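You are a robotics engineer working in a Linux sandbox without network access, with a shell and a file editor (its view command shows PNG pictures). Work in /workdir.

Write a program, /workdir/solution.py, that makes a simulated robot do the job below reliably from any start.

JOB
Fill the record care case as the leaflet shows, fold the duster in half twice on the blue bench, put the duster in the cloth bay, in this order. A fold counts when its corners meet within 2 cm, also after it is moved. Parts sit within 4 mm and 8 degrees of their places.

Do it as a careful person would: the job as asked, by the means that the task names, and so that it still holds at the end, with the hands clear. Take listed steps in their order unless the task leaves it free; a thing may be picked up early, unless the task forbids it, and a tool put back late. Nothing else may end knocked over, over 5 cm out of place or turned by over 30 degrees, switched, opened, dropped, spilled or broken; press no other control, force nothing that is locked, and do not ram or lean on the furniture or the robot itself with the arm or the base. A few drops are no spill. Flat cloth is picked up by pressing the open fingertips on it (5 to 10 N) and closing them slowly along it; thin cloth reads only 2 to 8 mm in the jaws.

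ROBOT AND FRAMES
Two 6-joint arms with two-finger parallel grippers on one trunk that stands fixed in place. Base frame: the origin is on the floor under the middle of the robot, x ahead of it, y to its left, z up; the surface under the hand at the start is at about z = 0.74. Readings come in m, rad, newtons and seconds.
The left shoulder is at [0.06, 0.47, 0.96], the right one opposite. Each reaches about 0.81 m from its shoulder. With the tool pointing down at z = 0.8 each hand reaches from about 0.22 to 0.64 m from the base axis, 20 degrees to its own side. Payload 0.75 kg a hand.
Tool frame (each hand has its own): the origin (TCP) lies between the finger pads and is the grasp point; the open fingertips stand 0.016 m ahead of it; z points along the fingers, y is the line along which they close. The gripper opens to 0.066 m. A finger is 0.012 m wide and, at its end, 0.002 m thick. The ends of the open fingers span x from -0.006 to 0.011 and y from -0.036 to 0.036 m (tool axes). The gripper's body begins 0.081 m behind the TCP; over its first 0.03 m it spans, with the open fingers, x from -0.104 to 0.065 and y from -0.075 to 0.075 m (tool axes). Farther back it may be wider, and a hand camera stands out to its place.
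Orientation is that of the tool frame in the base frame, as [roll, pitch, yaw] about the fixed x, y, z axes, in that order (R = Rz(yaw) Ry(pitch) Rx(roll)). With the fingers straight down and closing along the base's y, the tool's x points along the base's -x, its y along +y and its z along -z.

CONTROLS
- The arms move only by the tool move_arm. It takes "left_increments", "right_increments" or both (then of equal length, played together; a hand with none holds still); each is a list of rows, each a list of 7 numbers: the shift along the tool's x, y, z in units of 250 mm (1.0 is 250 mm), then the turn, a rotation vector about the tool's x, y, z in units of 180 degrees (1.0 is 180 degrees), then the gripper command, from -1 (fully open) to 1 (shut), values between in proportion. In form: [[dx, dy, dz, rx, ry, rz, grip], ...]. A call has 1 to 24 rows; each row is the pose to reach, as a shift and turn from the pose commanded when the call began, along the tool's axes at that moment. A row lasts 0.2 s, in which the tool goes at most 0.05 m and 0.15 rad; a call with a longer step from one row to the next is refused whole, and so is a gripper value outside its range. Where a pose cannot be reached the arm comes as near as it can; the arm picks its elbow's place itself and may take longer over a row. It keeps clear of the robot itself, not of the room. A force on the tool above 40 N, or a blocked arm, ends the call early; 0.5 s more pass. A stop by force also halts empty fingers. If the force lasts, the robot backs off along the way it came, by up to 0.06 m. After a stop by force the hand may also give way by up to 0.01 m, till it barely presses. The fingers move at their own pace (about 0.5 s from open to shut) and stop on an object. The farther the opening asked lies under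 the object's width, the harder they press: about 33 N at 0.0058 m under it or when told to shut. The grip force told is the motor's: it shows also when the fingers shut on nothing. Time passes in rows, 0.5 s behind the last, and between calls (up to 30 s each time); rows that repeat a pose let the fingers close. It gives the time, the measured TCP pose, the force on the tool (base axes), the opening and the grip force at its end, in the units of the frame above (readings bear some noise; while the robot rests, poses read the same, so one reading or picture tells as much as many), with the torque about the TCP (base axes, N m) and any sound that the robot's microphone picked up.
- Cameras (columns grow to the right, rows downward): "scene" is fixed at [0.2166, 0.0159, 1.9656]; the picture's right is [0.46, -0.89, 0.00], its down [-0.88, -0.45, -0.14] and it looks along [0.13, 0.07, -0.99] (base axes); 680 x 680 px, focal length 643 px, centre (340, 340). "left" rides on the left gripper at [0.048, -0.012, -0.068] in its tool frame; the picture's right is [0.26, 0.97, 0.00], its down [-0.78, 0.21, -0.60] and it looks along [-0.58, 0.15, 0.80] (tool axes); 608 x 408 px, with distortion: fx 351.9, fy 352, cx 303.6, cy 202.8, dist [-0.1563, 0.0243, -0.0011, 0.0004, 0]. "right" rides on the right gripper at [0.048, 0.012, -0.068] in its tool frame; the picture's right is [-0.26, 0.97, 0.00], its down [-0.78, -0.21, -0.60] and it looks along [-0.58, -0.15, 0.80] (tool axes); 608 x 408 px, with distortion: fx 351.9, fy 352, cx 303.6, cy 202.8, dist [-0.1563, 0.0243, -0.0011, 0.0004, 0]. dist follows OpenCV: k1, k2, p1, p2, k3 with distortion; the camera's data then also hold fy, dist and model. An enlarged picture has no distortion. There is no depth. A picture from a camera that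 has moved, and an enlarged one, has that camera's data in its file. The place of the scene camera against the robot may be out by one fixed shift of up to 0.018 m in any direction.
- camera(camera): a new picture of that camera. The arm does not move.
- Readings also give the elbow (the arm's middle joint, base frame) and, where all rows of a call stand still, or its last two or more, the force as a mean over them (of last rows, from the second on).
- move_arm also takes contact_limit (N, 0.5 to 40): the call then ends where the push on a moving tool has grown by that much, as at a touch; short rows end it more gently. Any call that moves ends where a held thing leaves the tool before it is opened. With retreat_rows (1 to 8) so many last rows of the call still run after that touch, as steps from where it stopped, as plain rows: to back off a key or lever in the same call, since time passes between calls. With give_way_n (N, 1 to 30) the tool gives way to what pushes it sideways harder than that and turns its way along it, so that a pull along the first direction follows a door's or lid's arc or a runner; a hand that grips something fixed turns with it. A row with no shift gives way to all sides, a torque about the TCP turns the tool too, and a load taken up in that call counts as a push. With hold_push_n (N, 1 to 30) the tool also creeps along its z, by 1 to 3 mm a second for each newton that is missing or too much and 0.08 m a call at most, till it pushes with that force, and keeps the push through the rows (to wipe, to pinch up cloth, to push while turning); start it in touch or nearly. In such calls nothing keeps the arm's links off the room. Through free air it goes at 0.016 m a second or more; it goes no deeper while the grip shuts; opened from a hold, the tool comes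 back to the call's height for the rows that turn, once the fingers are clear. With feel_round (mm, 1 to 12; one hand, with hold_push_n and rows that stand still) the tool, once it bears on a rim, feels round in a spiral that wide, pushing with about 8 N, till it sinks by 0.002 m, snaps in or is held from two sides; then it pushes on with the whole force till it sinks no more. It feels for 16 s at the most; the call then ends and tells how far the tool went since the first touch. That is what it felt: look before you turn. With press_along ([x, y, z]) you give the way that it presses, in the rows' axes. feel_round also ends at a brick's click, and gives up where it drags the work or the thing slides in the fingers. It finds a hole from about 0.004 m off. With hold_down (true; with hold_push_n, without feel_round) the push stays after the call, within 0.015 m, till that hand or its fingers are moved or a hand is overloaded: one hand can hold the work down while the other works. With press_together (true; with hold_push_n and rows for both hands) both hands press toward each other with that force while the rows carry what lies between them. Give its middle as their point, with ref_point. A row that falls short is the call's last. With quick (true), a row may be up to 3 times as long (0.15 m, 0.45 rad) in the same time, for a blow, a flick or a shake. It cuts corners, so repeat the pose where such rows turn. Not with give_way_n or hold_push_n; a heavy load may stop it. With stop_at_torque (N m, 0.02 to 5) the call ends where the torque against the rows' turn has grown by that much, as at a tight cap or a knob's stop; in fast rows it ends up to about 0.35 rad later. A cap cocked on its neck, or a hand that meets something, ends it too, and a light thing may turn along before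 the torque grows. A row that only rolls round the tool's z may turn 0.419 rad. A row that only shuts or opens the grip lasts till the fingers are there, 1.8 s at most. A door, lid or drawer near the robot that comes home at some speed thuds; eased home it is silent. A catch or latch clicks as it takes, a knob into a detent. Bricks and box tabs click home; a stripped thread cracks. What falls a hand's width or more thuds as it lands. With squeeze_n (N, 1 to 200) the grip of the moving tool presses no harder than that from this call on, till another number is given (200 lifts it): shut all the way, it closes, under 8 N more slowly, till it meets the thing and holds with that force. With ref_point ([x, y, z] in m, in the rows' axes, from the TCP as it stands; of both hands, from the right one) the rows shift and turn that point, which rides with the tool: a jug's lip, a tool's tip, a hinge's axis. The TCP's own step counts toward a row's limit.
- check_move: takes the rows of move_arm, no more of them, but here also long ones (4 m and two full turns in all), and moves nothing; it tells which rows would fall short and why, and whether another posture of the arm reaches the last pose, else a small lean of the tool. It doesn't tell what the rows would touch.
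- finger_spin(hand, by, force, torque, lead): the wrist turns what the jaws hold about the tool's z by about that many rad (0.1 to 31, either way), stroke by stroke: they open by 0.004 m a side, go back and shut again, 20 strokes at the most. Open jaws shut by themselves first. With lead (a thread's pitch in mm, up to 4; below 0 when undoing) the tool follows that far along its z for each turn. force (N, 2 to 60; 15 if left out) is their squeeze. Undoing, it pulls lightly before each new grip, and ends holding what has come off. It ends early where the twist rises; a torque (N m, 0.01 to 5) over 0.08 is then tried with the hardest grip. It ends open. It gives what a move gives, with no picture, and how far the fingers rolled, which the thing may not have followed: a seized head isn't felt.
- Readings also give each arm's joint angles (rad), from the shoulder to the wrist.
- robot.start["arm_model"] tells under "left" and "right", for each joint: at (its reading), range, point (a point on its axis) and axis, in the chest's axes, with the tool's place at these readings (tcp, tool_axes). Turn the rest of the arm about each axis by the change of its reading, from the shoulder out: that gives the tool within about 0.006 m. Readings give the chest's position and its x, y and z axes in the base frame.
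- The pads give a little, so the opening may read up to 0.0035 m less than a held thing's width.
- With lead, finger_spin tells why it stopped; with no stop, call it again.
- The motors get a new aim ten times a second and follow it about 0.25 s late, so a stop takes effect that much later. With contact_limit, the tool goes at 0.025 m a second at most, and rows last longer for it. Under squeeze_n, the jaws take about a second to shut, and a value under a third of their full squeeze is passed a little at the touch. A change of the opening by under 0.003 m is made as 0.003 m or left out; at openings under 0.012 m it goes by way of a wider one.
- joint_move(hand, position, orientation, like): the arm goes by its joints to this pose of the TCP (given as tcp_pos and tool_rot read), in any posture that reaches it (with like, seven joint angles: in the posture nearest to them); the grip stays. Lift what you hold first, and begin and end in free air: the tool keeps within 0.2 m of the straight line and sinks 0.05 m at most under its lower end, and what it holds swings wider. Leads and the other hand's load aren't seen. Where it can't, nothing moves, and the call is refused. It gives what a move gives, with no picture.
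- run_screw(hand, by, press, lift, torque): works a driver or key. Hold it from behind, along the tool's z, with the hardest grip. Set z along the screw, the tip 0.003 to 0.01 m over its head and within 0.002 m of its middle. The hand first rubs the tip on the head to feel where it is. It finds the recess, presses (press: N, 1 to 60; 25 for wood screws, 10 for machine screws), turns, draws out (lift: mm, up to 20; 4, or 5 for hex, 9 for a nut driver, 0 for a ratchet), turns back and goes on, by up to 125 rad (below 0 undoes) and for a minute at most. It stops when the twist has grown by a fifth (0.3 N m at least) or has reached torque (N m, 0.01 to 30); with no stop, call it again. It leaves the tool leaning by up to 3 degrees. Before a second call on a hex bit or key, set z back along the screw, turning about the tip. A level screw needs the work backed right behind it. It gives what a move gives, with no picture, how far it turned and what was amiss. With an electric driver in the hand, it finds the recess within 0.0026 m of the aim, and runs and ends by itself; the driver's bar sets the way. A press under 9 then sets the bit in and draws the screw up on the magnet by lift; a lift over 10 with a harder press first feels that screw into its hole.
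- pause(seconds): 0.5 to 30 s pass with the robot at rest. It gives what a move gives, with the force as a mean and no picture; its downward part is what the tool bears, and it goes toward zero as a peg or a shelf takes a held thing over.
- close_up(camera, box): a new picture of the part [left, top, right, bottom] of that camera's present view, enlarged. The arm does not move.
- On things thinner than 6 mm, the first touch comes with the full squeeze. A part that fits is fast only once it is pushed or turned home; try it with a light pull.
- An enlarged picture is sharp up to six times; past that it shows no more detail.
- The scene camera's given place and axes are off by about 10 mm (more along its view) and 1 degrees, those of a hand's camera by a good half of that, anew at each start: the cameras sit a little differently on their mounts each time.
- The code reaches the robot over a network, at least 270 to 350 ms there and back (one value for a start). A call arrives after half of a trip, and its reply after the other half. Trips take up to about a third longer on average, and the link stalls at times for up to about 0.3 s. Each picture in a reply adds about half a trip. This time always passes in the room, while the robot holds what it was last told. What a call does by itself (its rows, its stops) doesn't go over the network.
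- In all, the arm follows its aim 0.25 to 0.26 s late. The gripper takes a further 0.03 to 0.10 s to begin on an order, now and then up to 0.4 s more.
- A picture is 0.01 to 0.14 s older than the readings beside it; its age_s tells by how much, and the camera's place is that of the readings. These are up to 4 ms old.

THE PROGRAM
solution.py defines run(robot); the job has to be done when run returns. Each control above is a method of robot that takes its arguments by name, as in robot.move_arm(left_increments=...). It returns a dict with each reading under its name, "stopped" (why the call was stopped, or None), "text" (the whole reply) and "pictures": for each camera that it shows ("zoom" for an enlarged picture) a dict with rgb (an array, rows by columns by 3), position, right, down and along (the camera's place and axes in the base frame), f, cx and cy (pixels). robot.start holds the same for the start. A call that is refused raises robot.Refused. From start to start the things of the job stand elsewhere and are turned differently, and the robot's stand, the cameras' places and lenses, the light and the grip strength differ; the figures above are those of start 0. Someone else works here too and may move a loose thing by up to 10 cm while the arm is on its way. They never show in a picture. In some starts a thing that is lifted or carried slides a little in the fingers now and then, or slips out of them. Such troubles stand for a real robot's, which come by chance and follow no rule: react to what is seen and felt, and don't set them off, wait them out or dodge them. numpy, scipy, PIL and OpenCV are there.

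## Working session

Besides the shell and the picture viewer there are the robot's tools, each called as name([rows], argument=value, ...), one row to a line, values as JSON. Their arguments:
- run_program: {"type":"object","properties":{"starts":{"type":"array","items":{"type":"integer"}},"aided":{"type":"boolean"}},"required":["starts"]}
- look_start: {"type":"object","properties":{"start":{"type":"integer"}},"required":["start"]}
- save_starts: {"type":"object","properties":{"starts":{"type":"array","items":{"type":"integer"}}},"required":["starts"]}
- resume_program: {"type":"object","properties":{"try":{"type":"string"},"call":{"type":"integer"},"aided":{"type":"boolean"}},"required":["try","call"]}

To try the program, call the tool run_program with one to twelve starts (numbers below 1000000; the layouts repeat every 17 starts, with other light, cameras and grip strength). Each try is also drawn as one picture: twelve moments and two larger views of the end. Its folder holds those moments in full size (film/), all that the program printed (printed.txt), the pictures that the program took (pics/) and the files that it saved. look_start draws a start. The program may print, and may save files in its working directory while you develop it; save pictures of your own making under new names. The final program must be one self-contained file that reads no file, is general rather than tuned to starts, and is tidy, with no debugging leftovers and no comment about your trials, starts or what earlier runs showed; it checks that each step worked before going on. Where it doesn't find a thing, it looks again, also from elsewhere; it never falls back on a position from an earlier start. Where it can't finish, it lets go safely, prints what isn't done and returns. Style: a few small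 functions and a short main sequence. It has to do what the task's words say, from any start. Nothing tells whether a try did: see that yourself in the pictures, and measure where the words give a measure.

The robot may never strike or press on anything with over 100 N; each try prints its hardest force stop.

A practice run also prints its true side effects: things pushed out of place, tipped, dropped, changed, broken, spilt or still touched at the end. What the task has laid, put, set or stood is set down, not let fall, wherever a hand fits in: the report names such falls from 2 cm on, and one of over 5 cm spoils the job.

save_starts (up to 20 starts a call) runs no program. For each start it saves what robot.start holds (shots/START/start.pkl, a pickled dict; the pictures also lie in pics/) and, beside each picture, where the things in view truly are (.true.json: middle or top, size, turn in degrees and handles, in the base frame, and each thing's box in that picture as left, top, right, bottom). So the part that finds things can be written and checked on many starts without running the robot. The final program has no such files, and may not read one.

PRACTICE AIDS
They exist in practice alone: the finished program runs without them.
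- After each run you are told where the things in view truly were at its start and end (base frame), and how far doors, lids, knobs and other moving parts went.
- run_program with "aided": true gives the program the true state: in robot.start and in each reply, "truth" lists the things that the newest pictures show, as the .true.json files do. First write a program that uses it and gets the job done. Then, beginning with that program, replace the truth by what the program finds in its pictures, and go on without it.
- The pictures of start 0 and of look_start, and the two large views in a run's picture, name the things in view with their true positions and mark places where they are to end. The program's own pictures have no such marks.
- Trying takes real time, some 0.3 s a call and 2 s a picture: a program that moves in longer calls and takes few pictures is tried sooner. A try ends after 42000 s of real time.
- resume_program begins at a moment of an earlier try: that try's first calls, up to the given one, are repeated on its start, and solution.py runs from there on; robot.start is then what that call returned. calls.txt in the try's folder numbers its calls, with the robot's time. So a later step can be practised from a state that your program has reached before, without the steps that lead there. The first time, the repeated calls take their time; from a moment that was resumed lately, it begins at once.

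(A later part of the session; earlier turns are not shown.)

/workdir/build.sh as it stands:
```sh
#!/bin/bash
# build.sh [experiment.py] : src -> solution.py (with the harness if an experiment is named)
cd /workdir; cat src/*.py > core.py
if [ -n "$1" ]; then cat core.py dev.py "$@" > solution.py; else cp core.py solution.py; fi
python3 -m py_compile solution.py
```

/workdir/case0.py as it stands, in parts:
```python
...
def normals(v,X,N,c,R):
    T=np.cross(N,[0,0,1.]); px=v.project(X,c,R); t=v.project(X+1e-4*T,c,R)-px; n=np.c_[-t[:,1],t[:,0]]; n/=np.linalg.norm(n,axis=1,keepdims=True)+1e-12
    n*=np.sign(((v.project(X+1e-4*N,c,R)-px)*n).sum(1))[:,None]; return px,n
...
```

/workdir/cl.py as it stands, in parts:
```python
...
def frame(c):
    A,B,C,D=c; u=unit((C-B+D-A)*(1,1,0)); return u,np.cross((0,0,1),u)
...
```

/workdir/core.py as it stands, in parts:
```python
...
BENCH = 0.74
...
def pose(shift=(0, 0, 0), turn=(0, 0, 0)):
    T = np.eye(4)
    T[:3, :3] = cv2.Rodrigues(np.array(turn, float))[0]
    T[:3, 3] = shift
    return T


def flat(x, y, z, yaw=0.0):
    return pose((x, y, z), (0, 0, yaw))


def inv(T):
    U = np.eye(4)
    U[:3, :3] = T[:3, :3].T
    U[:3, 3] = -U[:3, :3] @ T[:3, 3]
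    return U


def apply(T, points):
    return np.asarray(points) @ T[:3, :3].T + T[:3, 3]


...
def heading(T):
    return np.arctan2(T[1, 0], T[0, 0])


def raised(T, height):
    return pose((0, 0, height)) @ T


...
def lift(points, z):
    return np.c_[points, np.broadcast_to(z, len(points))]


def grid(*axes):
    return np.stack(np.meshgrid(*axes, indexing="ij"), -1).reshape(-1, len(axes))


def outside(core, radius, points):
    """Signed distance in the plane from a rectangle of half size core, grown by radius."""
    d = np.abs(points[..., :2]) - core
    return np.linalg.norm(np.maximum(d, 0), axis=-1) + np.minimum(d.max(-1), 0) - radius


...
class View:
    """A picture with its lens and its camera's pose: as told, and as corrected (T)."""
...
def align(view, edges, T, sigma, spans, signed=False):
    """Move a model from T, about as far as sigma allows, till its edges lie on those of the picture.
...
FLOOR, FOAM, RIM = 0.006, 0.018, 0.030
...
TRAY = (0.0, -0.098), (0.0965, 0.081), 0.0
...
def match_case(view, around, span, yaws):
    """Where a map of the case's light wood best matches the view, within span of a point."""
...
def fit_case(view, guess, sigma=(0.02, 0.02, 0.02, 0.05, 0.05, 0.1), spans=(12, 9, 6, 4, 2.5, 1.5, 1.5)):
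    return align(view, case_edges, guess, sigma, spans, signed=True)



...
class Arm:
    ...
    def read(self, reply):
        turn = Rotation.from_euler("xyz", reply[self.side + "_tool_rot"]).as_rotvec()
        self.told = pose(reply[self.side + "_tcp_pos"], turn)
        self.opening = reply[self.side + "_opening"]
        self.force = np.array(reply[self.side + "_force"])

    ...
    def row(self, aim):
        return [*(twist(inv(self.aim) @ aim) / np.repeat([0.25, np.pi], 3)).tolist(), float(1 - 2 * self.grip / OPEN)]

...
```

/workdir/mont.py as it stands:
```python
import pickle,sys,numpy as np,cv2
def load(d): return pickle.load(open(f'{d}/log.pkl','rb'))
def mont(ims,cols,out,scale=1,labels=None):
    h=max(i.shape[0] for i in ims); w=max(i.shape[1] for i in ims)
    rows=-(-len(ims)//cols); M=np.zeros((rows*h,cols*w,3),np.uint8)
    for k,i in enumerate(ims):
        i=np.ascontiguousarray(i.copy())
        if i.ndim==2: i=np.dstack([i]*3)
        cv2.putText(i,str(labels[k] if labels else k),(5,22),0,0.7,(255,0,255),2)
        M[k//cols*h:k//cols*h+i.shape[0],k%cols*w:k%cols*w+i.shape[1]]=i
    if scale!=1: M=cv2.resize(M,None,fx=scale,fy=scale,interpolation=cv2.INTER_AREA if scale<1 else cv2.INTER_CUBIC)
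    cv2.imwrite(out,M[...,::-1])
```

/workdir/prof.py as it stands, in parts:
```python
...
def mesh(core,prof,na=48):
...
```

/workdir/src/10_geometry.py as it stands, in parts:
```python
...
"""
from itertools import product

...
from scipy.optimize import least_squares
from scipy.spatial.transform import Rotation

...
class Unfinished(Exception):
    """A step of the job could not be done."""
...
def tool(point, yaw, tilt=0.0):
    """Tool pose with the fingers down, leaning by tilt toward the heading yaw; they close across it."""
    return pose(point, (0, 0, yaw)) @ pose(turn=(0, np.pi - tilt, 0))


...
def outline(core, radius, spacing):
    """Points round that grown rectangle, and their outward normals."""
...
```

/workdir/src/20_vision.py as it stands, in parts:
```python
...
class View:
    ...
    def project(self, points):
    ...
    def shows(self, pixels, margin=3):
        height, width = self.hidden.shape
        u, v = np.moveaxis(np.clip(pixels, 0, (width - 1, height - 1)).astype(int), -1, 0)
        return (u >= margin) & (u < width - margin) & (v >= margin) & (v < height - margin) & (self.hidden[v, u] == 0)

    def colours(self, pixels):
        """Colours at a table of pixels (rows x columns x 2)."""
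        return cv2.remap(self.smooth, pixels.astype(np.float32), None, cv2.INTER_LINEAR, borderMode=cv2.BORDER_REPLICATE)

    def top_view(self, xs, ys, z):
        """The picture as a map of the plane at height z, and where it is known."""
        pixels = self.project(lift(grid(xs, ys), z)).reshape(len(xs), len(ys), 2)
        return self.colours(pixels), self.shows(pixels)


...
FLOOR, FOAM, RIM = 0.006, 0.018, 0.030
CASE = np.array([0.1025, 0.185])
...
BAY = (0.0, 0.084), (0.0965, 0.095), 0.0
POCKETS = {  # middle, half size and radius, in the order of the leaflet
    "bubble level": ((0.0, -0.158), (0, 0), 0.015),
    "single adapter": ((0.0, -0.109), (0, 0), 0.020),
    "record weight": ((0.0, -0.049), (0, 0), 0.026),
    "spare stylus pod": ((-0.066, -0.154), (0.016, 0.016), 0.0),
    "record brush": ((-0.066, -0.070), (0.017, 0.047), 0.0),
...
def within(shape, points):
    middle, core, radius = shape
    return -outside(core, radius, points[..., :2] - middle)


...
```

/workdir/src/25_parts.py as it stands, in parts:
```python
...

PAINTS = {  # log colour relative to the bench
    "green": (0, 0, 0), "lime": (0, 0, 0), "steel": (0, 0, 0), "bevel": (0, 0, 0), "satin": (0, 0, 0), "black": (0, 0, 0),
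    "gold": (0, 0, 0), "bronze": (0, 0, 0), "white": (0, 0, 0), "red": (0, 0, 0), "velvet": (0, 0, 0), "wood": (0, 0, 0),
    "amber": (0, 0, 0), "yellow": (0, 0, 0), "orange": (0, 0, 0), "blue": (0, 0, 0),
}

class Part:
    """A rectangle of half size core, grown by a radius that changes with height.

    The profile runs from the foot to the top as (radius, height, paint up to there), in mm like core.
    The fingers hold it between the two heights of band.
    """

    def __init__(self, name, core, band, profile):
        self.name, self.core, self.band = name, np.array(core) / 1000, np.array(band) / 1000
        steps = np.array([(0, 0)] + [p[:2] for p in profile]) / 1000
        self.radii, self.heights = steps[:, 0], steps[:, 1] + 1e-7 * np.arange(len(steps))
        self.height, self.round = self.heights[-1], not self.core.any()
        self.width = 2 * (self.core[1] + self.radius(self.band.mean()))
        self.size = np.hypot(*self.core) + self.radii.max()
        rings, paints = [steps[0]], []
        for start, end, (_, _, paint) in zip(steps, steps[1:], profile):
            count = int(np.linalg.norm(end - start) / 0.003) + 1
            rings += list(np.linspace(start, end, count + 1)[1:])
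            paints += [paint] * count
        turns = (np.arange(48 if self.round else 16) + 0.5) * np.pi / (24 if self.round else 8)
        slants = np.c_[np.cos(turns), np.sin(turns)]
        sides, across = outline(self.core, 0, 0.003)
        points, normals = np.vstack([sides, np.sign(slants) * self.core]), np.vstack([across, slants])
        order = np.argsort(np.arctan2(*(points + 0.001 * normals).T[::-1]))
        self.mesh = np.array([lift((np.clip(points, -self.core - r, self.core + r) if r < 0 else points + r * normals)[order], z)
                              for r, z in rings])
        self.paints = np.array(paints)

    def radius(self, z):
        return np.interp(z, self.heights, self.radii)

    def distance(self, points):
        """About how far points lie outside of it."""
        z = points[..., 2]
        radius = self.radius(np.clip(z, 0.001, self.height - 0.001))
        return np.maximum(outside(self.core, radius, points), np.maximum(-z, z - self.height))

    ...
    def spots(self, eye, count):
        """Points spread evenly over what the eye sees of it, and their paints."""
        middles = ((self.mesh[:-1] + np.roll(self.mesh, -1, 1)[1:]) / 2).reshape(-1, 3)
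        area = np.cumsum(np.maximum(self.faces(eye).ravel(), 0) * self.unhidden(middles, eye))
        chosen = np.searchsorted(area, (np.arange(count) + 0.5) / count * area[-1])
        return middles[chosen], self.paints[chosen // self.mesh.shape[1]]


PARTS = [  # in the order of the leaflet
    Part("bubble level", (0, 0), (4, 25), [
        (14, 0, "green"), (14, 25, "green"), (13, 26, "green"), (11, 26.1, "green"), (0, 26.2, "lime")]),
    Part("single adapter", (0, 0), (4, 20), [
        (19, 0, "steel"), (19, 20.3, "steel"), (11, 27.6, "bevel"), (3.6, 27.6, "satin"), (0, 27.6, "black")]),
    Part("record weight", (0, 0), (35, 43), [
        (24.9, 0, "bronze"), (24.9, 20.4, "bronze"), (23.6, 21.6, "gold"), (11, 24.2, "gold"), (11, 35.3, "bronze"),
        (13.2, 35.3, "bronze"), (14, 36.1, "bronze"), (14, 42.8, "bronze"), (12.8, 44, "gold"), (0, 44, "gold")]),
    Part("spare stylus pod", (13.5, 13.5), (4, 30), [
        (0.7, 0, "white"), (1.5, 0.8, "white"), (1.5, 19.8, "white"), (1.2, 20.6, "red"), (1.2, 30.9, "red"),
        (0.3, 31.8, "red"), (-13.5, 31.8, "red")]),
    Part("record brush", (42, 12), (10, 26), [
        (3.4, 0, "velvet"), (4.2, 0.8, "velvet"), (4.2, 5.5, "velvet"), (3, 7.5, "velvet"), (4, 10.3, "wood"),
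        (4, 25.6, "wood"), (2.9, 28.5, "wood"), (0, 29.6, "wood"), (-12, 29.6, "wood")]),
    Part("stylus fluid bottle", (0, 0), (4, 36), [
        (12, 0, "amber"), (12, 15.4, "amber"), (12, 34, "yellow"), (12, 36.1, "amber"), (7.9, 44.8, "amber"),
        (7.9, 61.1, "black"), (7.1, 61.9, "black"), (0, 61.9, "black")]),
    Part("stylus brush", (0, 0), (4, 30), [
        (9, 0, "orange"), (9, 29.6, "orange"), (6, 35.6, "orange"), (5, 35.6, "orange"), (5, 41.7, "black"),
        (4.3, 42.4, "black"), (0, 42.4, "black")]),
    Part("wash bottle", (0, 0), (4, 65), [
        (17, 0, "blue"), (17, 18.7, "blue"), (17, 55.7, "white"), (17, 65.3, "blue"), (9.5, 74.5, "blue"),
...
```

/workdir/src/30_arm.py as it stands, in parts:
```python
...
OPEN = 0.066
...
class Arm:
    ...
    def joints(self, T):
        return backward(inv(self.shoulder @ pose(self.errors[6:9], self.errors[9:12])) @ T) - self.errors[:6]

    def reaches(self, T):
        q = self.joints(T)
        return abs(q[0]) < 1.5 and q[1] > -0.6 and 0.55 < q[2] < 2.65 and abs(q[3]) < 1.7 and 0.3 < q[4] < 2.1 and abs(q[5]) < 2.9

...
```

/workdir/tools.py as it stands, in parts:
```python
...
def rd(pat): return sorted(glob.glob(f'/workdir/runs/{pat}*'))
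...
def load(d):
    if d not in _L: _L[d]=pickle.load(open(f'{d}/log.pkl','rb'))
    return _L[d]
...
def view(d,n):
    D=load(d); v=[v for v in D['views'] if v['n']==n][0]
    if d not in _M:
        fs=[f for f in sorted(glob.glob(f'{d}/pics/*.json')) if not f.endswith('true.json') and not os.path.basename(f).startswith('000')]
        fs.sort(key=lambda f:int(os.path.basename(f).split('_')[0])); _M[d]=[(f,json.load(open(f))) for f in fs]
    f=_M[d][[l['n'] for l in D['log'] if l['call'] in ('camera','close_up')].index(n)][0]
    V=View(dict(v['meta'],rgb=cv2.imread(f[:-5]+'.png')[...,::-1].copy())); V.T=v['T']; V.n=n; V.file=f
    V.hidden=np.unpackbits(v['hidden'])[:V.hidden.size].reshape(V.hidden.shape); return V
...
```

View /workdir/v/a.png

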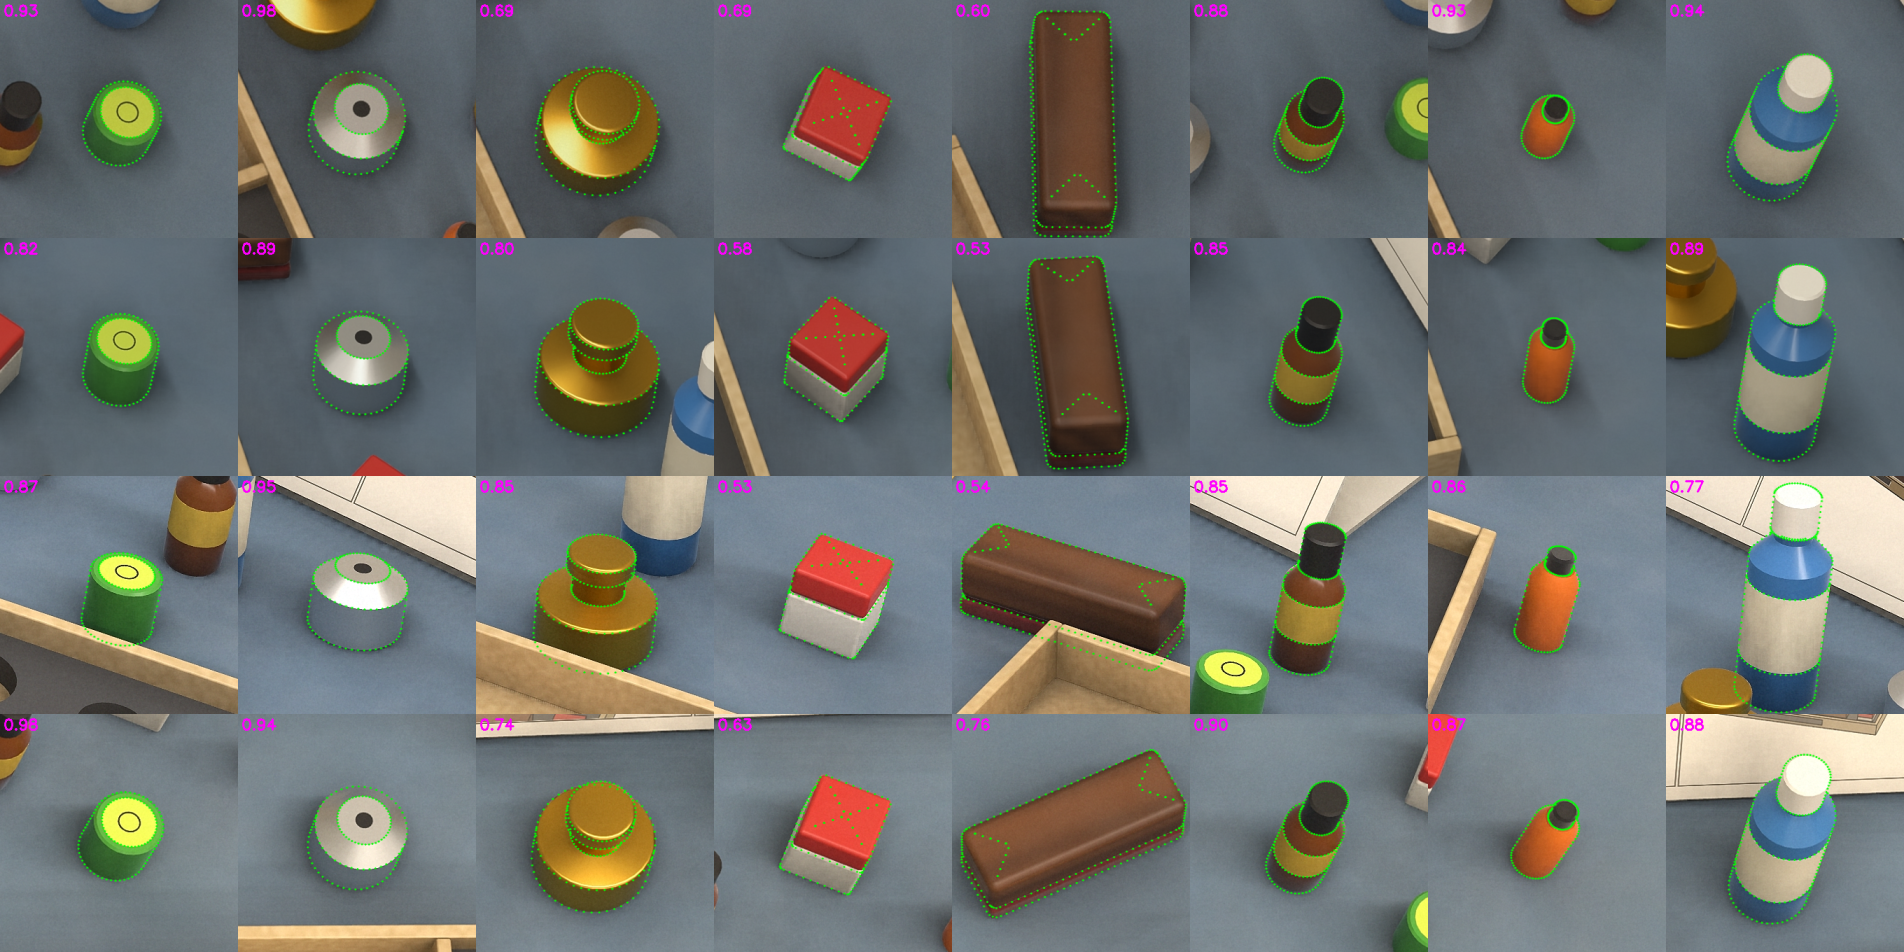

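```bash
cd /workdir && python3 - <<'E'
s=open('src/25_parts.py').read()
a=s.index('PAINTS = {'); b=s.index('class Part')
s=s[:a]+'''PAINTS = {  # against the bench, in logarithms: red over green, blue over green, brightness
    "green": (-0.44, -0.75, -0.5), "lime": (0.06, -1.09, 0.3), "steel": (0.01, 0.0, -0.35), "bevel": (0.15, -0.15, 0.2),
    "satin": (0.15, -0.15, 0.46), "black": (0.16, -0.15, -0.75), "gold": (0.41, -1.2, -0.3), "bronze": (0.24, -0.8, -0.7),
    "white": (0.16, -0.19, 0.25), "red": (1.17, -0.22, -0.24), "velvet": (0.5, -0.13, -0.67), "wood": (0.47, -0.37, -0.42),
    "amber": (0.55, -0.45, -0.69), "yellow": (0.31, -0.89, -0.3), "orange": (0.76, -0.74, -0.43), "blue": (-0.31, 0.22, -0.17),
    "paper": (0.2, -0.27, 0.6),
}


'''+s[b:]
s=s.replace('''        self.mesh = np.array([lift((np.clip(points, -self.core - r, self.core + r) if r < 0 else points + r * normals)[order], z)
                              for r, z in rings])
''','''        points, normals = points[order], normals[order]
        self.mesh = np.array([lift(points + r * (normals if r >= 0 else points / self.core[1]), z) for r, z in rings])
''')
s=s.replace('''(24.9, 20.4, "bronze"), (23.6, 21.6, "gold"), (11, 24.2, "gold"), (11, 35.3, "bronze"),
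        (13.2, 35.3, "bronze"), (14, 36.1, "bronze"), (14, 42.8, "bronze"), (12.8''','''(24.9, 20.4, "bronze"), (23.6, 21.6, "gold"), (11, 24.2, "gold"), (11, 35.3, "gold"),
        (13.2, 35.3, "gold"), (14, 36.1, "gold"), (14, 42.8, "gold"), (12.8''')
s=s.replace('(-13.5, 31.8, "red")','(-13, 31.8, "red")').replace('(-12, 29.6, "wood")','(-11.5, 29.6, "wood")')
s=s.replace('''        return middles[chosen], self.paints[chosen // self.mesh.shape[1]]
''','''        return middles[chosen], self.paints[chosen // self.mesh.shape[1]]

    def halo(self, eye):
        """Points that the eye sees just beside it."""
        turns, points = np.linspace(0, 2 * np.pi, 16, endpoint=False), self.mesh.reshape(-1, 3)
        aside = np.c_[np.cos(turns), np.sin(turns)] @ np.linalg.svd([eye - self.middle])[2][1:]
        return points[(points @ aside.T).argmax(0)] + 0.004 * aside

    def stances(self, upright):
        """The ways it can rest on a level surface, with its middle over the origin."""
        tips = [(0, 0, 0)] if upright else [(np.pi / 2, 0, 0), (np.pi, 0, 0)] + [(0, np.pi / 2, 0)] * (self.core[0] > self.core[1])
        for tip in tips:
            T = pose(turn=tip) @ pose(-self.middle)
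            T = raised(T, -apply(T, self.mesh)[..., 2].min())
            span = 2 * np.pi if abs(T[2, 2]) < 0.5 else 2 * np.pi / self.symmetry
            yield from (flat(0, 0, 0, yaw) @ T for yaw in np.arange(0, span, np.pi / 12))
''')
s=s.replace('''        self.width = 2''','''        self.middle = np.array([0, 0, self.height / 2])
        self.symmetry = 24 if self.round else 4 if core[0] == core[1] else 2
        self.width = 2''')
s+='''

def resemblance(view, part, T, shifts=np.zeros((1, 3))):
    """How well the view shows the part's paints, and others beside them, for each shift of T."""
    eye = apply(inv(T), view.T[:3, 3])
    spots, paints = part.spots(eye, 80)
    pixels = view.project(apply(T, np.vstack([spots, part.halo(eye)])) + shifts[:, None])
    tints, seen = view.tints(pixels), view.shows(pixels)
    own = likeness(tints[:, :80], np.array([PAINTS[paint] for paint in paints])) * seen[:, :80]
    beside = np.max([likeness(tints[:, 80:], PAINTS[paint]) for paint in set(paints) - {"steel", "black"}], axis=0)
    return own.sum(1) / np.maximum(seen[:, :80].sum(1), 40) - 0.5 * beside.mean(1)


def likeness(tints, paint):
    return 1 / (1 + (((tints - paint) / (0.13, 0.22, 0.45)) ** 2).sum(-1) ** 2)


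def support(case, point):
    """Height of what a part would stand on at this point."""
    local = apply(inv(case), point)
    if outside(CASE, 0, local) > 0:
        return BENCH
    return BENCH + (FLOOR if max(within(shape, local) for shape in (BAY, *POCKETS.values())) > 0 else FOAM)


def search_part(view, part, case, free, upright=True):
    """The pose at which the view most resembles the part, on the free bench or in the case, and how much."""
    cell, best = 0.004, (0, None)
    xs, ys = case[0, 3] + np.arange(-0.25, 0.5, cell), case[1, 3] + np.arange(-0.5, 0.6, cell)
    points = lift(grid(xs, ys), BENCH + part.height / 2)
    pixels = view.project(points).reshape(len(xs), len(ys), 2)
    tints = view.tints(pixels)
    paint = np.max([likeness(tints, PAINTS[paint]) for paint in set(part.paints) - {"steel", "black", "white"}], axis=0)
    paint, blur = paint * view.shows(pixels), part.width / cell / 3
    peaks = (cv2.GaussianBlur(paint, (0, 0), blur) - cv2.GaussianBlur(paint, (0, 0), 3 * blur)).ravel()
    shifts = lift(grid(*[np.arange(-1, 1.01, 0.125) * (0.012 + part.height / 4)] * 2), 0)
    for _ in range(8):
        point = points[peaks.argmax()]
        peaks[np.linalg.norm(points - point, axis=1) < 0.03] = -1
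        for stance in part.stances(upright):
            T = flat(point[0], point[1], support(case, point)) @ stance
            scores = resemblance(view, part, T, shifts) * free(point + shifts)
            if scores.max() > best[0]:
                best = scores.max(), pose(shifts[scores.argmax()]) @ T
    return best
'''
open('src/25_parts.py','w').write(s)
s=open('src/20_vision.py').read()
s=s.replace('''    def top_view(''','''    def tints(self, pixels):
        """Those colours as PAINTS has them; the bench is the bluest large thing in view."""
        sample = self.smooth[::8, ::8].reshape(-1, 3) + 8
        blue = sample[:, 2] / sample[:, 0]
        bench = np.median(sample[blue >= np.quantile(blue, 0.7)], axis=0)
        return np.log((self.colours(pixels) + 8) / bench) @ np.array([[3, 0, 1], [-3, -3, 1], [0, 3, 1]]) / 3

    def top_view(''')
open('src/20_vision.py','w').write(s)
E
./build.sh; cat > t9.py <<'E'
from tools import *
import time
for d in rd('018_'):
    D=load(d); A=view(d,D['views'][2]['n']); row=[]; t=time.time(); case=D['keep']['case']
    for p in PARTS:
        T0,n=D['keep']['parts'][p.name]
        s,T=search_part(A,p,case,lambda x:np.ones(len(x)))
        s2,T2=search_part(A,p,case,lambda x:np.linalg.norm(x[:,:2]-T0[:2,3],axis=1)>0.05)
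        row.append('%.2f/%.2f(%.0f,%.0f)'%(s,s2,np.linalg.norm((T-T0)[:2,3])*1000,(np.degrees(heading(T)-heading(T0))+180/p.symmetry)%(360/p.symmetry)-180/p.symmetry))
    print(d[-2:],'%.1fs'%(time.time()-t),*row)
E
python3 t9.py
```

```text
17 2.9s 0.65/0.01(0,-3) 0.79/0.59(0,-0) 0.53/0.33(2,-4) 0.73/0.25(2,3) 0.81/0.35(5,7) 0.51/0.25(2,-4) 0.50/0.32(1,4) 0.67/0.21(2,1)
18 2.9s 0.52/0.12(1,4) 0.85/0.49(1,4) 0.61/0.39(1,5) 0.56/0.14(1,4) 0.85/0.35(4,1) 0.49/0.20(3,-3) 0.54/0.32(1,-2) 0.53/0.21(3,5)
19 2.8s 0.61/0.02(0,4) 0.84/0.59(2,-0) 0.60/0.34(2,-7) 0.73/0.17(0,-4) 0.88/0.35(3,-1) 0.54/0.23(1,-5) 0.46/0.29(1,2) 0.63/0.21(2,-6)
20 2.9s 0.58/0.09(1,-5) 0.86/0.54(1,5) 0.54/0.37(3,-0) 0.67/0.11(2,-15) 0.83/0.23(4,3) 0.51/0.27(3,5) 0.53/0.28(2,1) 0.64/0.16(2,2)
21 2.9s 0.51/0.01(1,-1) 0.85/0.48(0,4) 0.58/0.45(0,-6) 0.63/0.20(3,-5) 0.74/0.26(4,7) 0.46/0.21(3,7) 0.53/0.22(1,0) 0.64/0.13(1,-5)
22 2.8s 0.61/0.08(1,-5) 0.84/0.58(1,-7) 0.52/0.39(2,-6) 0.67/0.24(0,7) 0.87/0.14(4,-1) 0.52/0.25(2,4) 0.53/0.28(2,0) 0.63/0.09(1,-4)
23 2.7s 0.66/0.01(1,5) 0.80/0.55(1,-7) 0.56/0.27(0,-4) 0.66/0.13(1,-7) 0.74/0.36(6,-6) 0.59/0.26(1,2) 0.53/0.25(1,-4) 0.68/0.20(2,-2)
24 2.9s 0.62/0.02(2,-1) 0.84/0.51(2,5) 0.54/0.40(1,3) 0.67/0.13(3,1) 0.77/0.25(2,-2) 0.53/0.20(2,-1) 0.58/0.28(3,-6) 0.61/0.23(1,-5)
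25 2.8s 0.55/0.09(1,-6) 0.86/0.54(1,6) 0.56/0.07(3,-6) 0.72/0.12(1,2) 0.85/0.18(2,-0) 0.52/0.23(2,-4) 0.50/0.28(1,2) 0.53/0.16(1,-6)
27 2.6s 0.50/0.00(1,-1) 0.81/0.66(0,-2) 0.47/0.04(3,7) 0.72/0.21(2,6) 0.56/0.34(9,13) 0.60/0.22(2,4) 0.56/0.20(1,-4) 0.52/0.27(1,6)
30 2.8s 0.47/0.04(0,-4) 0.85/0.49(1,-5) 0.55/0.44(2,-2) 0.66/0.21(1,3) 0.80/0.24(2,5) 0.55/0.23(1,-3) 0.53/0.24(3,-6) 0.64/0.11(2,5)
33 2.7s 0.59/0.01(1,1) 0.85/0.45(1,-7) 0.67/0.25(2,1) 0.68/0.15(2,-6) 0.82/0.33(2,4) 0.53/0.26(2,-3) 0.61/0.29(1,-6) 0.48/0.25(2,5)
```

```bash
cd /workdir && cat >> src/25_parts.py <<'E'


def fit_part(view, part, T, shift, tilt=1e-5, rise=1e-5):
    """Refine a part's pose, known to within shift, tilt and rise; None if it is not there."""
    span = shift * view.focal[0] / np.linalg.norm(apply(T, part.middle) - view.T[:3, 3])
    spread = np.array([shift, shift, rise, tilt, tilt, 0.2])
    level = pose(apply(T, part.middle))
    posed = inv(level) @ T

    def edges(eye):
        points, tangents = part.edges(apply(inv(posed), eye))
        return apply(posed, points), tangents @ posed[:3, :3].T

    if part.round and abs(T[2, 2]) > 0.7:
        spread[5] = 1e-5
    level, share, _ = align(view, edges, level, spread, np.geomspace(np.clip(1.5 * span, 4, 40), 2, 7))
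    return level @ posed, share
E
./build.sh; cat > t9.py <<'E'
from tools import *
import time
def leaflet(V,case):
    cell=0.004; xs,ys=case[0,3]+np.arange(-0.25,0.6,cell),case[1,3]+np.arange(-0.6,0.6,cell); g=lift(grid(xs,ys),BENCH)
    px=V.project(g).reshape(len(xs),len(ys),2); t=V.tints(px)
    paper=(t[...,2]>0.25)&(np.abs(t[...,0]-0.2)<0.1)&(np.abs(t[...,1]+0.25)<0.15)&V.shows(px)&(apply(inv(case),g)[:,0]>0.15).reshape(len(xs),-1)
    m=cv2.morphologyEx(paper.astype(np.uint8),cv2.MORPH_CLOSE,np.ones((3,3))); cv2.drawContours(m,cv2.findContours(m,cv2.RETR_EXTERNAL,cv2.CHAIN_APPROX_SIMPLE)[0],-1,1,-1)
    m=cv2.morphologyEx(m,cv2.MORPH_OPEN,cv2.getStructuringElement(cv2.MORPH_ELLIPSE,(11,11)))
    im=V.colours(px).astype(np.uint8); im[paper]=(255,255,255); cv2.drawContours(im,cv2.findContours(m,0,1)[0],-1,(255,0,0),1); return im[::-1,::-1]
ims=[]
for d in rd('018_'):
    D=load(d); A=view(d,D['views'][0]['n']); A.T=D['keep']['whole']; row=[]; t=time.time(); case=D['keep']['case']; ims.append(leaflet(A,case))
    for p in PARTS:
        T0,n=D['keep']['parts'][p.name]; o=[]
        for free in (lambda x:np.ones(len(x)),lambda x:np.linalg.norm(x[:,:2]-T0[:2,3],axis=1)>0.05):
            s,T=search_part(A,p,case,free)
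            if T is None: o.append((0,0,0,0)); continue
            T,sh=fit_part(A,p,T,0.006); o.append((resemblance(A,p,T)[0],sh,np.linalg.norm((T-T0)[:2,3])*1000,(np.degrees(heading(T)-heading(T0))+180/p.symmetry)%(360/p.symmetry)-180/p.symmetry))
        row.append('%.2f,%.2f(%.0f,%.0f)/%.2f,%.2f'%(*o[0],*o[1][:2]))
    print(d[-2:],*row)
mont(ims,4,'v/a.png',scale=1.4)
E
python3 t9.py
```

```text
17 0.49,0.68(0,-3)/0.01,0.47 0.75,0.87(0,-0)/0.40,0.40 0.42,0.77(1,-4)/0.30,0.26 0.55,0.72(1,-2)/-0.00,0.46 0.78,0.81(1,0)/0.37,0.36 0.46,0.92(1,-4)/0.15,0.42 0.35,0.94(0,4)/0.24,0.60 0.56,0.94(1,1)/-0.00,0.07
18 0.38,0.82(1,4)/0.01,0.25 0.81,0.83(0,4)/0.41,0.16 0.49,0.85(1,5)/0.37,0.27 0.46,0.63(1,2)/0.03,0.39 0.77,0.75(1,0)/0.30,0.51 0.45,0.99(1,-3)/0.11,0.36 0.42,0.97(1,-2)/0.20,0.59 0.47,0.93(2,5)/0.13,0.31
19 0.46,0.61(0,4)/0.02,0.57 0.74,0.85(0,-0)/0.44,0.44 0.51,0.83(1,-7)/0.29,0.15 0.49,0.73(1,-2)/0.05,0.41 0.79,0.84(1,0)/0.15,0.40 0.42,0.91(1,-5)/0.20,0.41 0.24,0.57(238,2)/0.24,0.57 0.51,0.90(1,-6)/0.01,0.13
20 0.47,0.67(0,-5)/0.04,0.51 0.79,0.93(1,5)/0.46,0.44 0.47,0.84(1,-0)/0.29,0.22 0.59,0.49(3,-13)/-0.10,0.47 0.81,0.74(1,0)/0.12,0.38 0.47,0.97(1,5)/0.24,0.38 0.43,0.88(1,1)/0.24,0.62 0.53,0.95(1,2)/0.21,0.22
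21 0.38,0.87(0,-1)/0.01,0.25 0.78,0.83(0,4)/0.49,0.50 0.46,0.86(0,-6)/0.45,0.33 0.49,0.77(2,-1)/0.08,0.31 0.70,0.48(3,7)/0.20,0.26 0.38,0.98(1,7)/0.15,0.37 0.39,0.94(1,0)/0.19,0.57 0.57,0.96(1,-5)/0.06,0.19
22 0.46,0.66(1,-5)/0.02,0.32 0.78,0.90(1,-7)/0.49,0.44 0.47,0.82(0,-6)/0.35,0.28 0.53,0.72(0,-0)/-0.00,0.25 0.83,0.75(1,0)/0.09,0.36 0.45,0.95(1,4)/0.15,0.47 0.40,0.97(1,0)/0.22,0.64 0.52,0.94(1,-4)/0.00,0.33
23 0.54,0.71(0,5)/0.01,0.27 0.74,0.83(1,-7)/0.54,0.47 0.44,0.81(0,-4)/0.29,0.20 0.61,0.72(1,1)/0.06,0.45 0.75,0.78(1,1)/0.38,0.41 0.54,0.98(1,2)/0.16,0.20 0.47,0.99(1,-4)/0.22,0.52 0.64,0.97(1,-2)/0.17,0.18
24 0.41,0.78(1,-1)/0.02,0.56 0.82,0.81(1,5)/0.35,0.43 0.46,0.83(0,3)/0.41,0.35 0.52,0.69(1,3)/-0.02,0.45 0.70,0.82(1,-0)/0.17,0.23 0.40,0.94(1,-1)/0.08,0.46 0.38,0.90(1,-6)/0.22,0.70 0.54,0.91(2,-5)/0.01,0.26
25 0.43,0.65(0,-6)/0.02,0.46 0.80,0.91(1,6)/0.46,0.44 0.50,0.84(1,-6)/0.33,0.30 0.58,0.73(1,-3)/0.03,0.48 0.76,0.80(0,-0)/0.30,0.31 0.47,0.98(1,-4)/0.13,0.56 0.39,0.93(1,2)/0.24,0.64 0.43,0.94(0,-6)/0.14,0.27
27 0.41,0.89(1,-1)/0.00,0.29 0.51,0.50(169,-2)/0.51,0.50 0.41,0.85(0,7)/0.07,0.41 0.67,0.73(2,1)/0.14,0.37 0.57,0.77(2,2)/0.32,0.35 0.51,0.99(1,4)/0.13,0.31 0.43,0.98(1,-4)/0.15,0.56 0.51,0.92(2,6)/0.19,0.43
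30 0.35,0.83(0,-4)/0.04,0.51 0.79,0.84(1,-5)/0.30,0.43 0.41,0.34(360,-2)/0.41,0.34 0.52,0.67(1,-5)/0.07,0.48 0.75,0.75(0,1)/0.19,0.11 0.45,0.99(1,-3)/0.19,0.38 0.40,0.97(1,-6)/0.20,0.58 0.58,0.94(1,5)/0.00,0.24
33 0.41,0.73(0,1)/0.01,0.50 0.79,0.92(1,-7)/0.38,0.42 0.54,0.83(1,1)/0.28,0.30 0.58,0.75(1,-1)/0.10,0.41 0.77,0.70(1,-0)/0.34,0.37 0.48,0.99(1,-3)/0.16,0.44 0.46,0.99(0,-6)/0.21,0.60 0.40,0.95(1,5)/0.21,0.40
```

View /workdir/v/a.png

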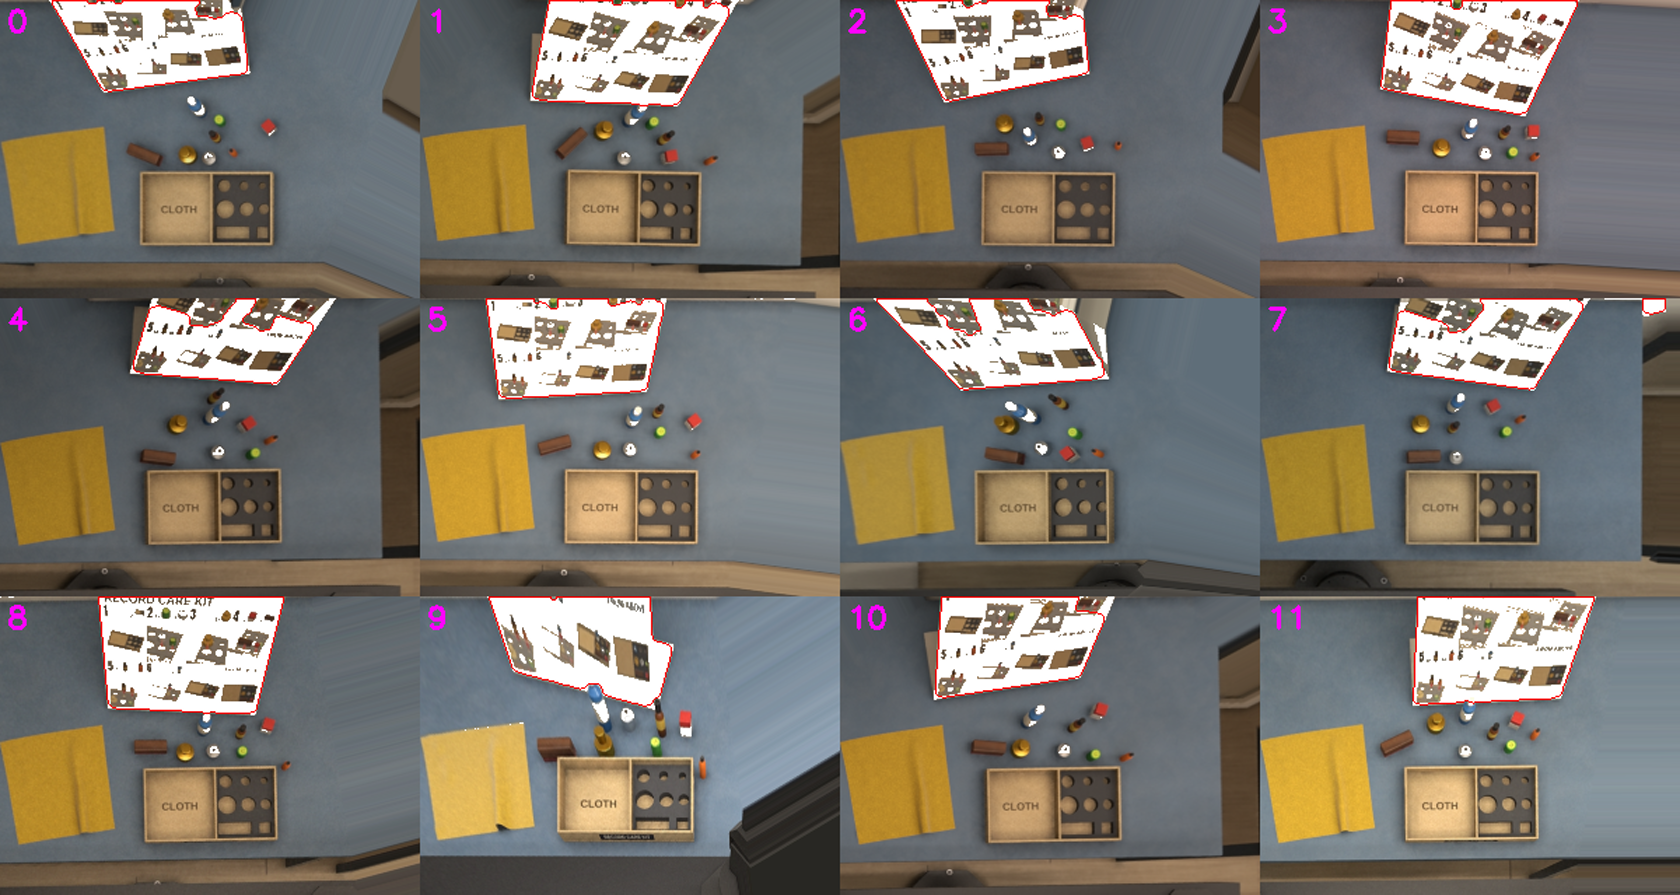

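```bash
cd /workdir && python3 - <<'E'
s=open('src/25_parts.py').read()
a=s.index('def search_part('); b=s.index('def fit_part(')
s=s[:a]+'''def search_part(view, part, case, free, upright):
    """Poses at which the view resembles the part, on the free bench or in the case, the best first."""
    cell, found = 0.004, []
    xs, ys = case[0, 3] + np.arange(-0.25, 0.5, cell), case[1, 3] + np.arange(-0.5, 0.6, cell)
    points = lift(grid(xs, ys), BENCH + part.height / 2)
    pixels = view.project(points).reshape(len(xs), len(ys), 2)
    tints = view.tints(pixels)
    paint = np.max([likeness(tints, PAINTS[paint]) for paint in set(part.paints) - {"steel", "black", "white"}], axis=0)
    paint, blur = paint * view.shows(pixels), part.width / cell / 3
    peaks = (cv2.GaussianBlur(paint, (0, 0), blur) - cv2.GaussianBlur(paint, (0, 0), 3 * blur)).ravel() * free(points)
    shifts = lift(grid(*[np.arange(-1, 1.01, 0.125) * (0.012 + part.height / 4)] * 2), 0)
    for _ in range(8 if upright else 4):
        point = points[peaks.argmax()]
        peaks[np.linalg.norm(points - point, axis=1) < 0.03] = -1
        for stance in part.stances(upright):
            T = flat(point[0], point[1], support(case, point)) @ stance
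            scores = resemblance(view, part, T, shifts) * free(point + shifts)
            found.append((scores.max(), pose(shifts[scores.argmax()]) @ T))
    return [T for score, T in sorted(found, key=lambda pair: -pair[0])[:6] if score > 0.25]


'''+s[b:]
s=s.replace('''None if it is not there."""
    span''','''also gives how sure that match is."""
    span''').replace('''    return level @ posed, share
''','''    return level @ posed, share + resemblance(view, part, level @ posed)[0]
''')
s=s.replace('''The fingers hold it between the two heights of band.''','''The fingers hold it between the two heights of band.''')
for a,b in [('(0, 0), (4, 25)','(0, 0), (13, 25)'),('(0, 0), (4, 20)','(0, 0), (10.5, 20)'),('(0, 0), (35, 43)','(0, 0), (29, 44)'),('(13.5, 13.5), (4, 30)','(13.5, 13.5), (13, 30)'),('(42, 12), (10, 26)','(42, 12), (13, 26)'),('(0, 0), (4, 36)','(0, 0), (18, 36)'),('(0, 0), (4, 30)','(0, 0), (13, 30)'),('(0, 0), (4, 65)','(0, 0), (42, 65)')]:
    assert a in s; s=s.replace(a,b)
s=s.replace('self.radius(self.band.mean()))','self.radius(self.band[1] - 0.003))')
open('src/25_parts.py','w').write(s)

open('src/35_scene.py','w').write('''

# ---------------------------------------------------------------- what stands where

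SURE = 1.1  # least share of edges plus resemblance for a part to count as seen
UPRIGHT = np.cos(np.radians(8))


def hide(view, points):
    """Mark what lies behind these points' outline as not seen."""
    pixels = np.clip(view.project(points.reshape(-1, 3)), -3000, 3000).astype(np.int32)
    hull = cv2.convexHull(pixels)
    cv2.fillConvexPoly(view.hidden, hull, 1)
    cv2.polylines(view.hidden, [hull], True, 1, 5)


def without(view, places):
    """A copy of the view in which these parts are blanked out."""
    other = copy(view)
    other.hidden = view.hidden.copy()
    for part, T in places.items():
        hide(other, apply(T, part.mesh))
    return other


class Scene:
    """The case, the parts and the leaflet, as the fixed camera shows them once it is levelled on the case."""

    def __init__(self, robot):
        self.robot, self.places = robot, {}
        self.whole = View(robot.camera(camera="scene")["pictures"]["scene"])
        guess = match_case(self.whole, (0.45, -0.1), 0.45, np.radians(np.arange(-180, 180, 4)))
        view = self.zoom(guess[:3, 3], 0.23)
        seen, share, _ = fit_case(view, guess, sigma=(0.02, 0.02, 0.02, 0.02, 0.02, 0.1))
        if share < 0.6:
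            raise Unfinished("the case was not found")
        self.case = flat(seen[0, 3], seen[1, 3], BENCH, heading(seen))
        self.whole.T = self.case @ inv(seen) @ view.T

    def zoom(self, point, half):
        """An enlarged picture of what lies within half of a point."""
        size = np.array(self.whole.rgb.shape[1::-1])
        reach = min(half * self.whole.focal[0] / np.linalg.norm(point - self.whole.T[:3, 3]), size.min() / 2 - 2)
        middle = np.clip(self.whole.project(np.asarray(point)), reach, size - reach)
        box = np.r_[middle - reach, middle + reach].round().astype(int).tolist()
        view = View(self.robot.close_up(camera="scene", box=box)["pictures"]["zoom"])
        view.T = self.whole.T
        return view

    def pocket(self, part):
        return self.case @ pose((*POCKETS[part.name][0], FLOOR))

    def seated(self, part):
        if part not in self.places:
            return False
        off = inv(self.pocket(part)) @ self.places[part]
        return np.linalg.norm(off[:3, 3]) < 0.0035 and off[2, 2] > UPRIGHT and (part.round or np.cos(part.symmetry * heading(off)) > 0.85)

    def find_case(self, view):
        """Follow the case if it has been moved, with the parts in it."""
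        planar, before = (0.01, 0.01, 1e-5, 1e-5, 1e-5, 0.05), self.case
        case, share, _ = fit_case(without(view, self.places), before, planar, (6, 4, 2.5, 1.5))
        if share < 0.6:
            guess = match_case(view, before[:2, 3], 0.16, heading(before) + np.radians(np.arange(-60, 61, 3)))
            case, share, _ = fit_case(view, guess, planar)
        if share < 0.4:
            raise Unfinished("the case was not found")
        self.case = case
        for part, T in self.places.items():
            if support(before, T[:3, 3]) > BENCH:
                self.places[part] = case @ inv(before) @ T

    def find_leaflet(self, view):
        """The outline of the leaflet on the bench: the largest patch of paper beyond the case."""
        cell, self.leaflet = 0.004, None
        xs, ys = np.arange(0.3, 1.0, cell), self.case[1, 3] + np.arange(-0.6, 0.6, cell)
        points = lift(grid(xs, ys), BENCH)
        pixels = view.project(points).reshape(len(xs), len(ys), 2)
        tints = view.tints(pixels)
        paper = (tints[..., 2] > 0.25) & (np.abs(tints[..., :2] - (0.2, -0.25)) < (0.1, 0.15)).all(-1) & view.shows(pixels)
        paper &= (outside(CASE, 0.04, apply(inv(self.case), points)) > 0).reshape(paper.shape)
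        paper = cv2.morphologyEx(paper.astype(np.uint8), cv2.MORPH_CLOSE, np.ones((3, 3)))
        cv2.drawContours(paper, cv2.findContours(paper, cv2.RETR_EXTERNAL, cv2.CHAIN_APPROX_NONE)[0], -1, 1, -1)
        paper = cv2.morphologyEx(paper, cv2.MORPH_OPEN, cv2.getStructuringElement(cv2.MORPH_ELLIPSE, (13, 13)))
        patches = cv2.findContours(paper, cv2.RETR_EXTERNAL, cv2.CHAIN_APPROX_NONE)[0]
        if patches:
            self.leaflet = ConvexHull(max(patches, key=cv2.contourArea)[:, 0, ::-1] * cell + (xs[0], ys[0])).equations

    def off_leaflet(self, points):
        return np.ones(len(points)) if self.leaflet is None else (lift(points[:, :2], 1) @ self.leaflet.T).max(1)

    def find_part(self, view, part):
        """Its pose, looked for where it was, then upright elsewhere, then toppled; None if it is not seen."""
        others = {other: T for other, T in self.places.items() if other is not part}

        def free(points):
            gaps = [np.linalg.norm(points[:, :2] - apply(T, other.middle)[:2], axis=1) - 0.015 for other, T in others.items()]
            return np.min(gaps + [self.off_leaflet(points)], axis=0) > 0

        for upright in (None, True, False):
            guesses = search_part(view, part, self.case, free, upright) if upright is not None else [self.places.get(part)]
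            fits = [fit_part(view, part, T, 0.006) for T in guesses if T is not None]
            T, match = max(fits, key=lambda fit: fit[1], default=(None, 0))
            if match > SURE:
                return T

    def clearance(self, points, ignore=()):
        """The least distance from these points to the case's walls, the leaflet and the parts."""
        local = apply(inv(self.case), points)
        walls = np.max([outside(CASE, 0, local), within(TRAY, local), within(BAY, local), local[:, 2] - RIM], axis=0)
        gaps = [walls.min(), (self.off_leaflet(points) + 0.3 * local[:, 2]).min() - 0.008]
        return min(gaps + [part.distance(apply(inv(T), points)).min() for part, T in self.places.items() if part not in ignore])
''')
s=open('src/10_geometry.py').read()
s=s.replace('from itertools import product','from copy import copy\nfrom itertools import product').replace('from scipy.spatial.transform','from scipy.spatial import ConvexHull\nfrom scipy.spatial.transform')
open('src/10_geometry.py','w').write(s)
s=open('src/30_arm.py').read()
s=s.replace("q[1] > -0.6 and","-0.6 < q[1] < 1.19 and")
open('src/30_arm.py','w').write(s)
E
cat > src/40_plan.py <<'E'


# ---------------------------------------------------------------- planning a move

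PAD = np.array([0.0025, 0, 0.016])  # between the fingertips
BODY = np.vstack([  # the undersides of the rail, the motor and the camera, in the tool frame
    grid(np.linspace(-0.03, 0.034, 7), np.linspace(-0.075, 0.075, 15), [-0.065]),
    grid(np.linspace(-0.105, -0.04, 7), np.linspace(-0.075, 0.075, 15), [-0.081]),
    grid([-0.105, 0.065], np.linspace(-0.075, 0.075, 15), [-0.081, -0.11]),
    grid([0.045, 0.056, 0.067], np.linspace(-0.025, 0.025, 5), [-0.066])])


@cache
def hand_points(opening):
    """Points all over the gripper, in the tool frame."""
    points = [BODY]
    for share in np.linspace(0, 1, 11) ** 1.3:
        half = np.array([0.0085 + 0.0215 * share, 0.0015 + 0.0125 * share])
        ring = np.vstack([outline(half, 0, 0.007)[0], grid((-1, 1), (-1, 1)) * half]) + (PAD[0], opening / 2 + half[1])
        points += [lift(ring * (1, side), PAD[2] - 0.061 * share) for side in (-1, 1)]
    return np.vstack(points)


def hand_room(scene, T, opening, part):
    """How far the gripper at T stays from everything but this part."""
    points = apply(T, hand_points(round(opening, 3)))
    return min(scene.clearance(points, [part]), points[:len(BODY), 2].min() - BENCH - FLOOR)


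def crowding(room):
    return np.inf if room < 0.0015 else 60 * max(0.009 - room, 0) + 2 * max(0.03 - room, 0)


def strain(arm, T):
    """How awkward it is for the arm to work at T and above it."""
    if not (arm.reaches(T) and arm.reaches(raised(T, 0.05))):
        return np.inf
    q = arm.joints(T)
    return 0.1 * q[3] ** 2 + 0.02 * q[5] ** 2 + 2 * max(0.72 - q[2], 0) + max(0.6 - q[4], 0)


class Grasp:
    """A way for an arm to take a part: the tool's pose T, its opening and how good that is."""

    def __init__(self, arm, T, tilt, opening, cost):
        self.arm, self.T, self.tilt, self.opening, self.cost = arm, T, tilt, opening, cost


def grasp_pose(part, place, yaw, tilt, along, low):
    """Tool pose with the fingertips no lower than low over the part's foot."""
    touch = min(0.008, (part.band[1] - low) / 2)
    T = tool((0, 0, 0), yaw, tilt) @ pose((0, 0, touch) - PAD)
    return pose(apply(place, (along, 0, low + touch * np.cos(tilt) + 0.0085 * abs(np.sin(tilt))))) @ T


def grasps(scene, arms, part, low, skews):
    """The ways to take a part where it stands, the best first. The jaws turn it by the skew as they shut."""
    place, found = scene.places[part], []
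    alongs = (0, -0.014, 0.014, -0.027, 0.027) if part.core[0] > part.core[1] else (0,)
    for arm, turn, along, skew in product(arms, range(part.symmetry), alongs, (0,) if part.round else skews):
        yaw = heading(place) + 2 * np.pi * turn / part.symmetry + skew
        poses = ((grasp_pose(part, place, yaw, tilt, along, low), tilt) for tilt in np.arange(0, 0.9, 0.07))
        for T, tilt in islice(((T, tilt) for T, tilt in poses if strain(arm, T) < np.inf), 3):
            for gap in (0.009, 0.005):
                opening = min(part.width / np.cos(skew) + 0.035 * abs(np.tan(skew)) + 2 * gap, OPEN)
                room = hand_room(scene, T, opening, part)
                cost = strain(arm, T) + crowding(room) + tilt + 1.2 * abs(skew) + 10 * abs(along) + 20 * (0.009 - gap)
                found += [Grasp(arm, T, tilt, opening, cost)] * bool(cost < np.inf)
                found[-1:] and setattr(found[-1], "held", getattr(found[-1], "held", inv(T) @ pivoted(place, along, skew)))
                if room > 0.009:
                    break
    return sorted(found, key=lambda grasp: grasp.cost)
E
echo
```

```text
(no output)
```

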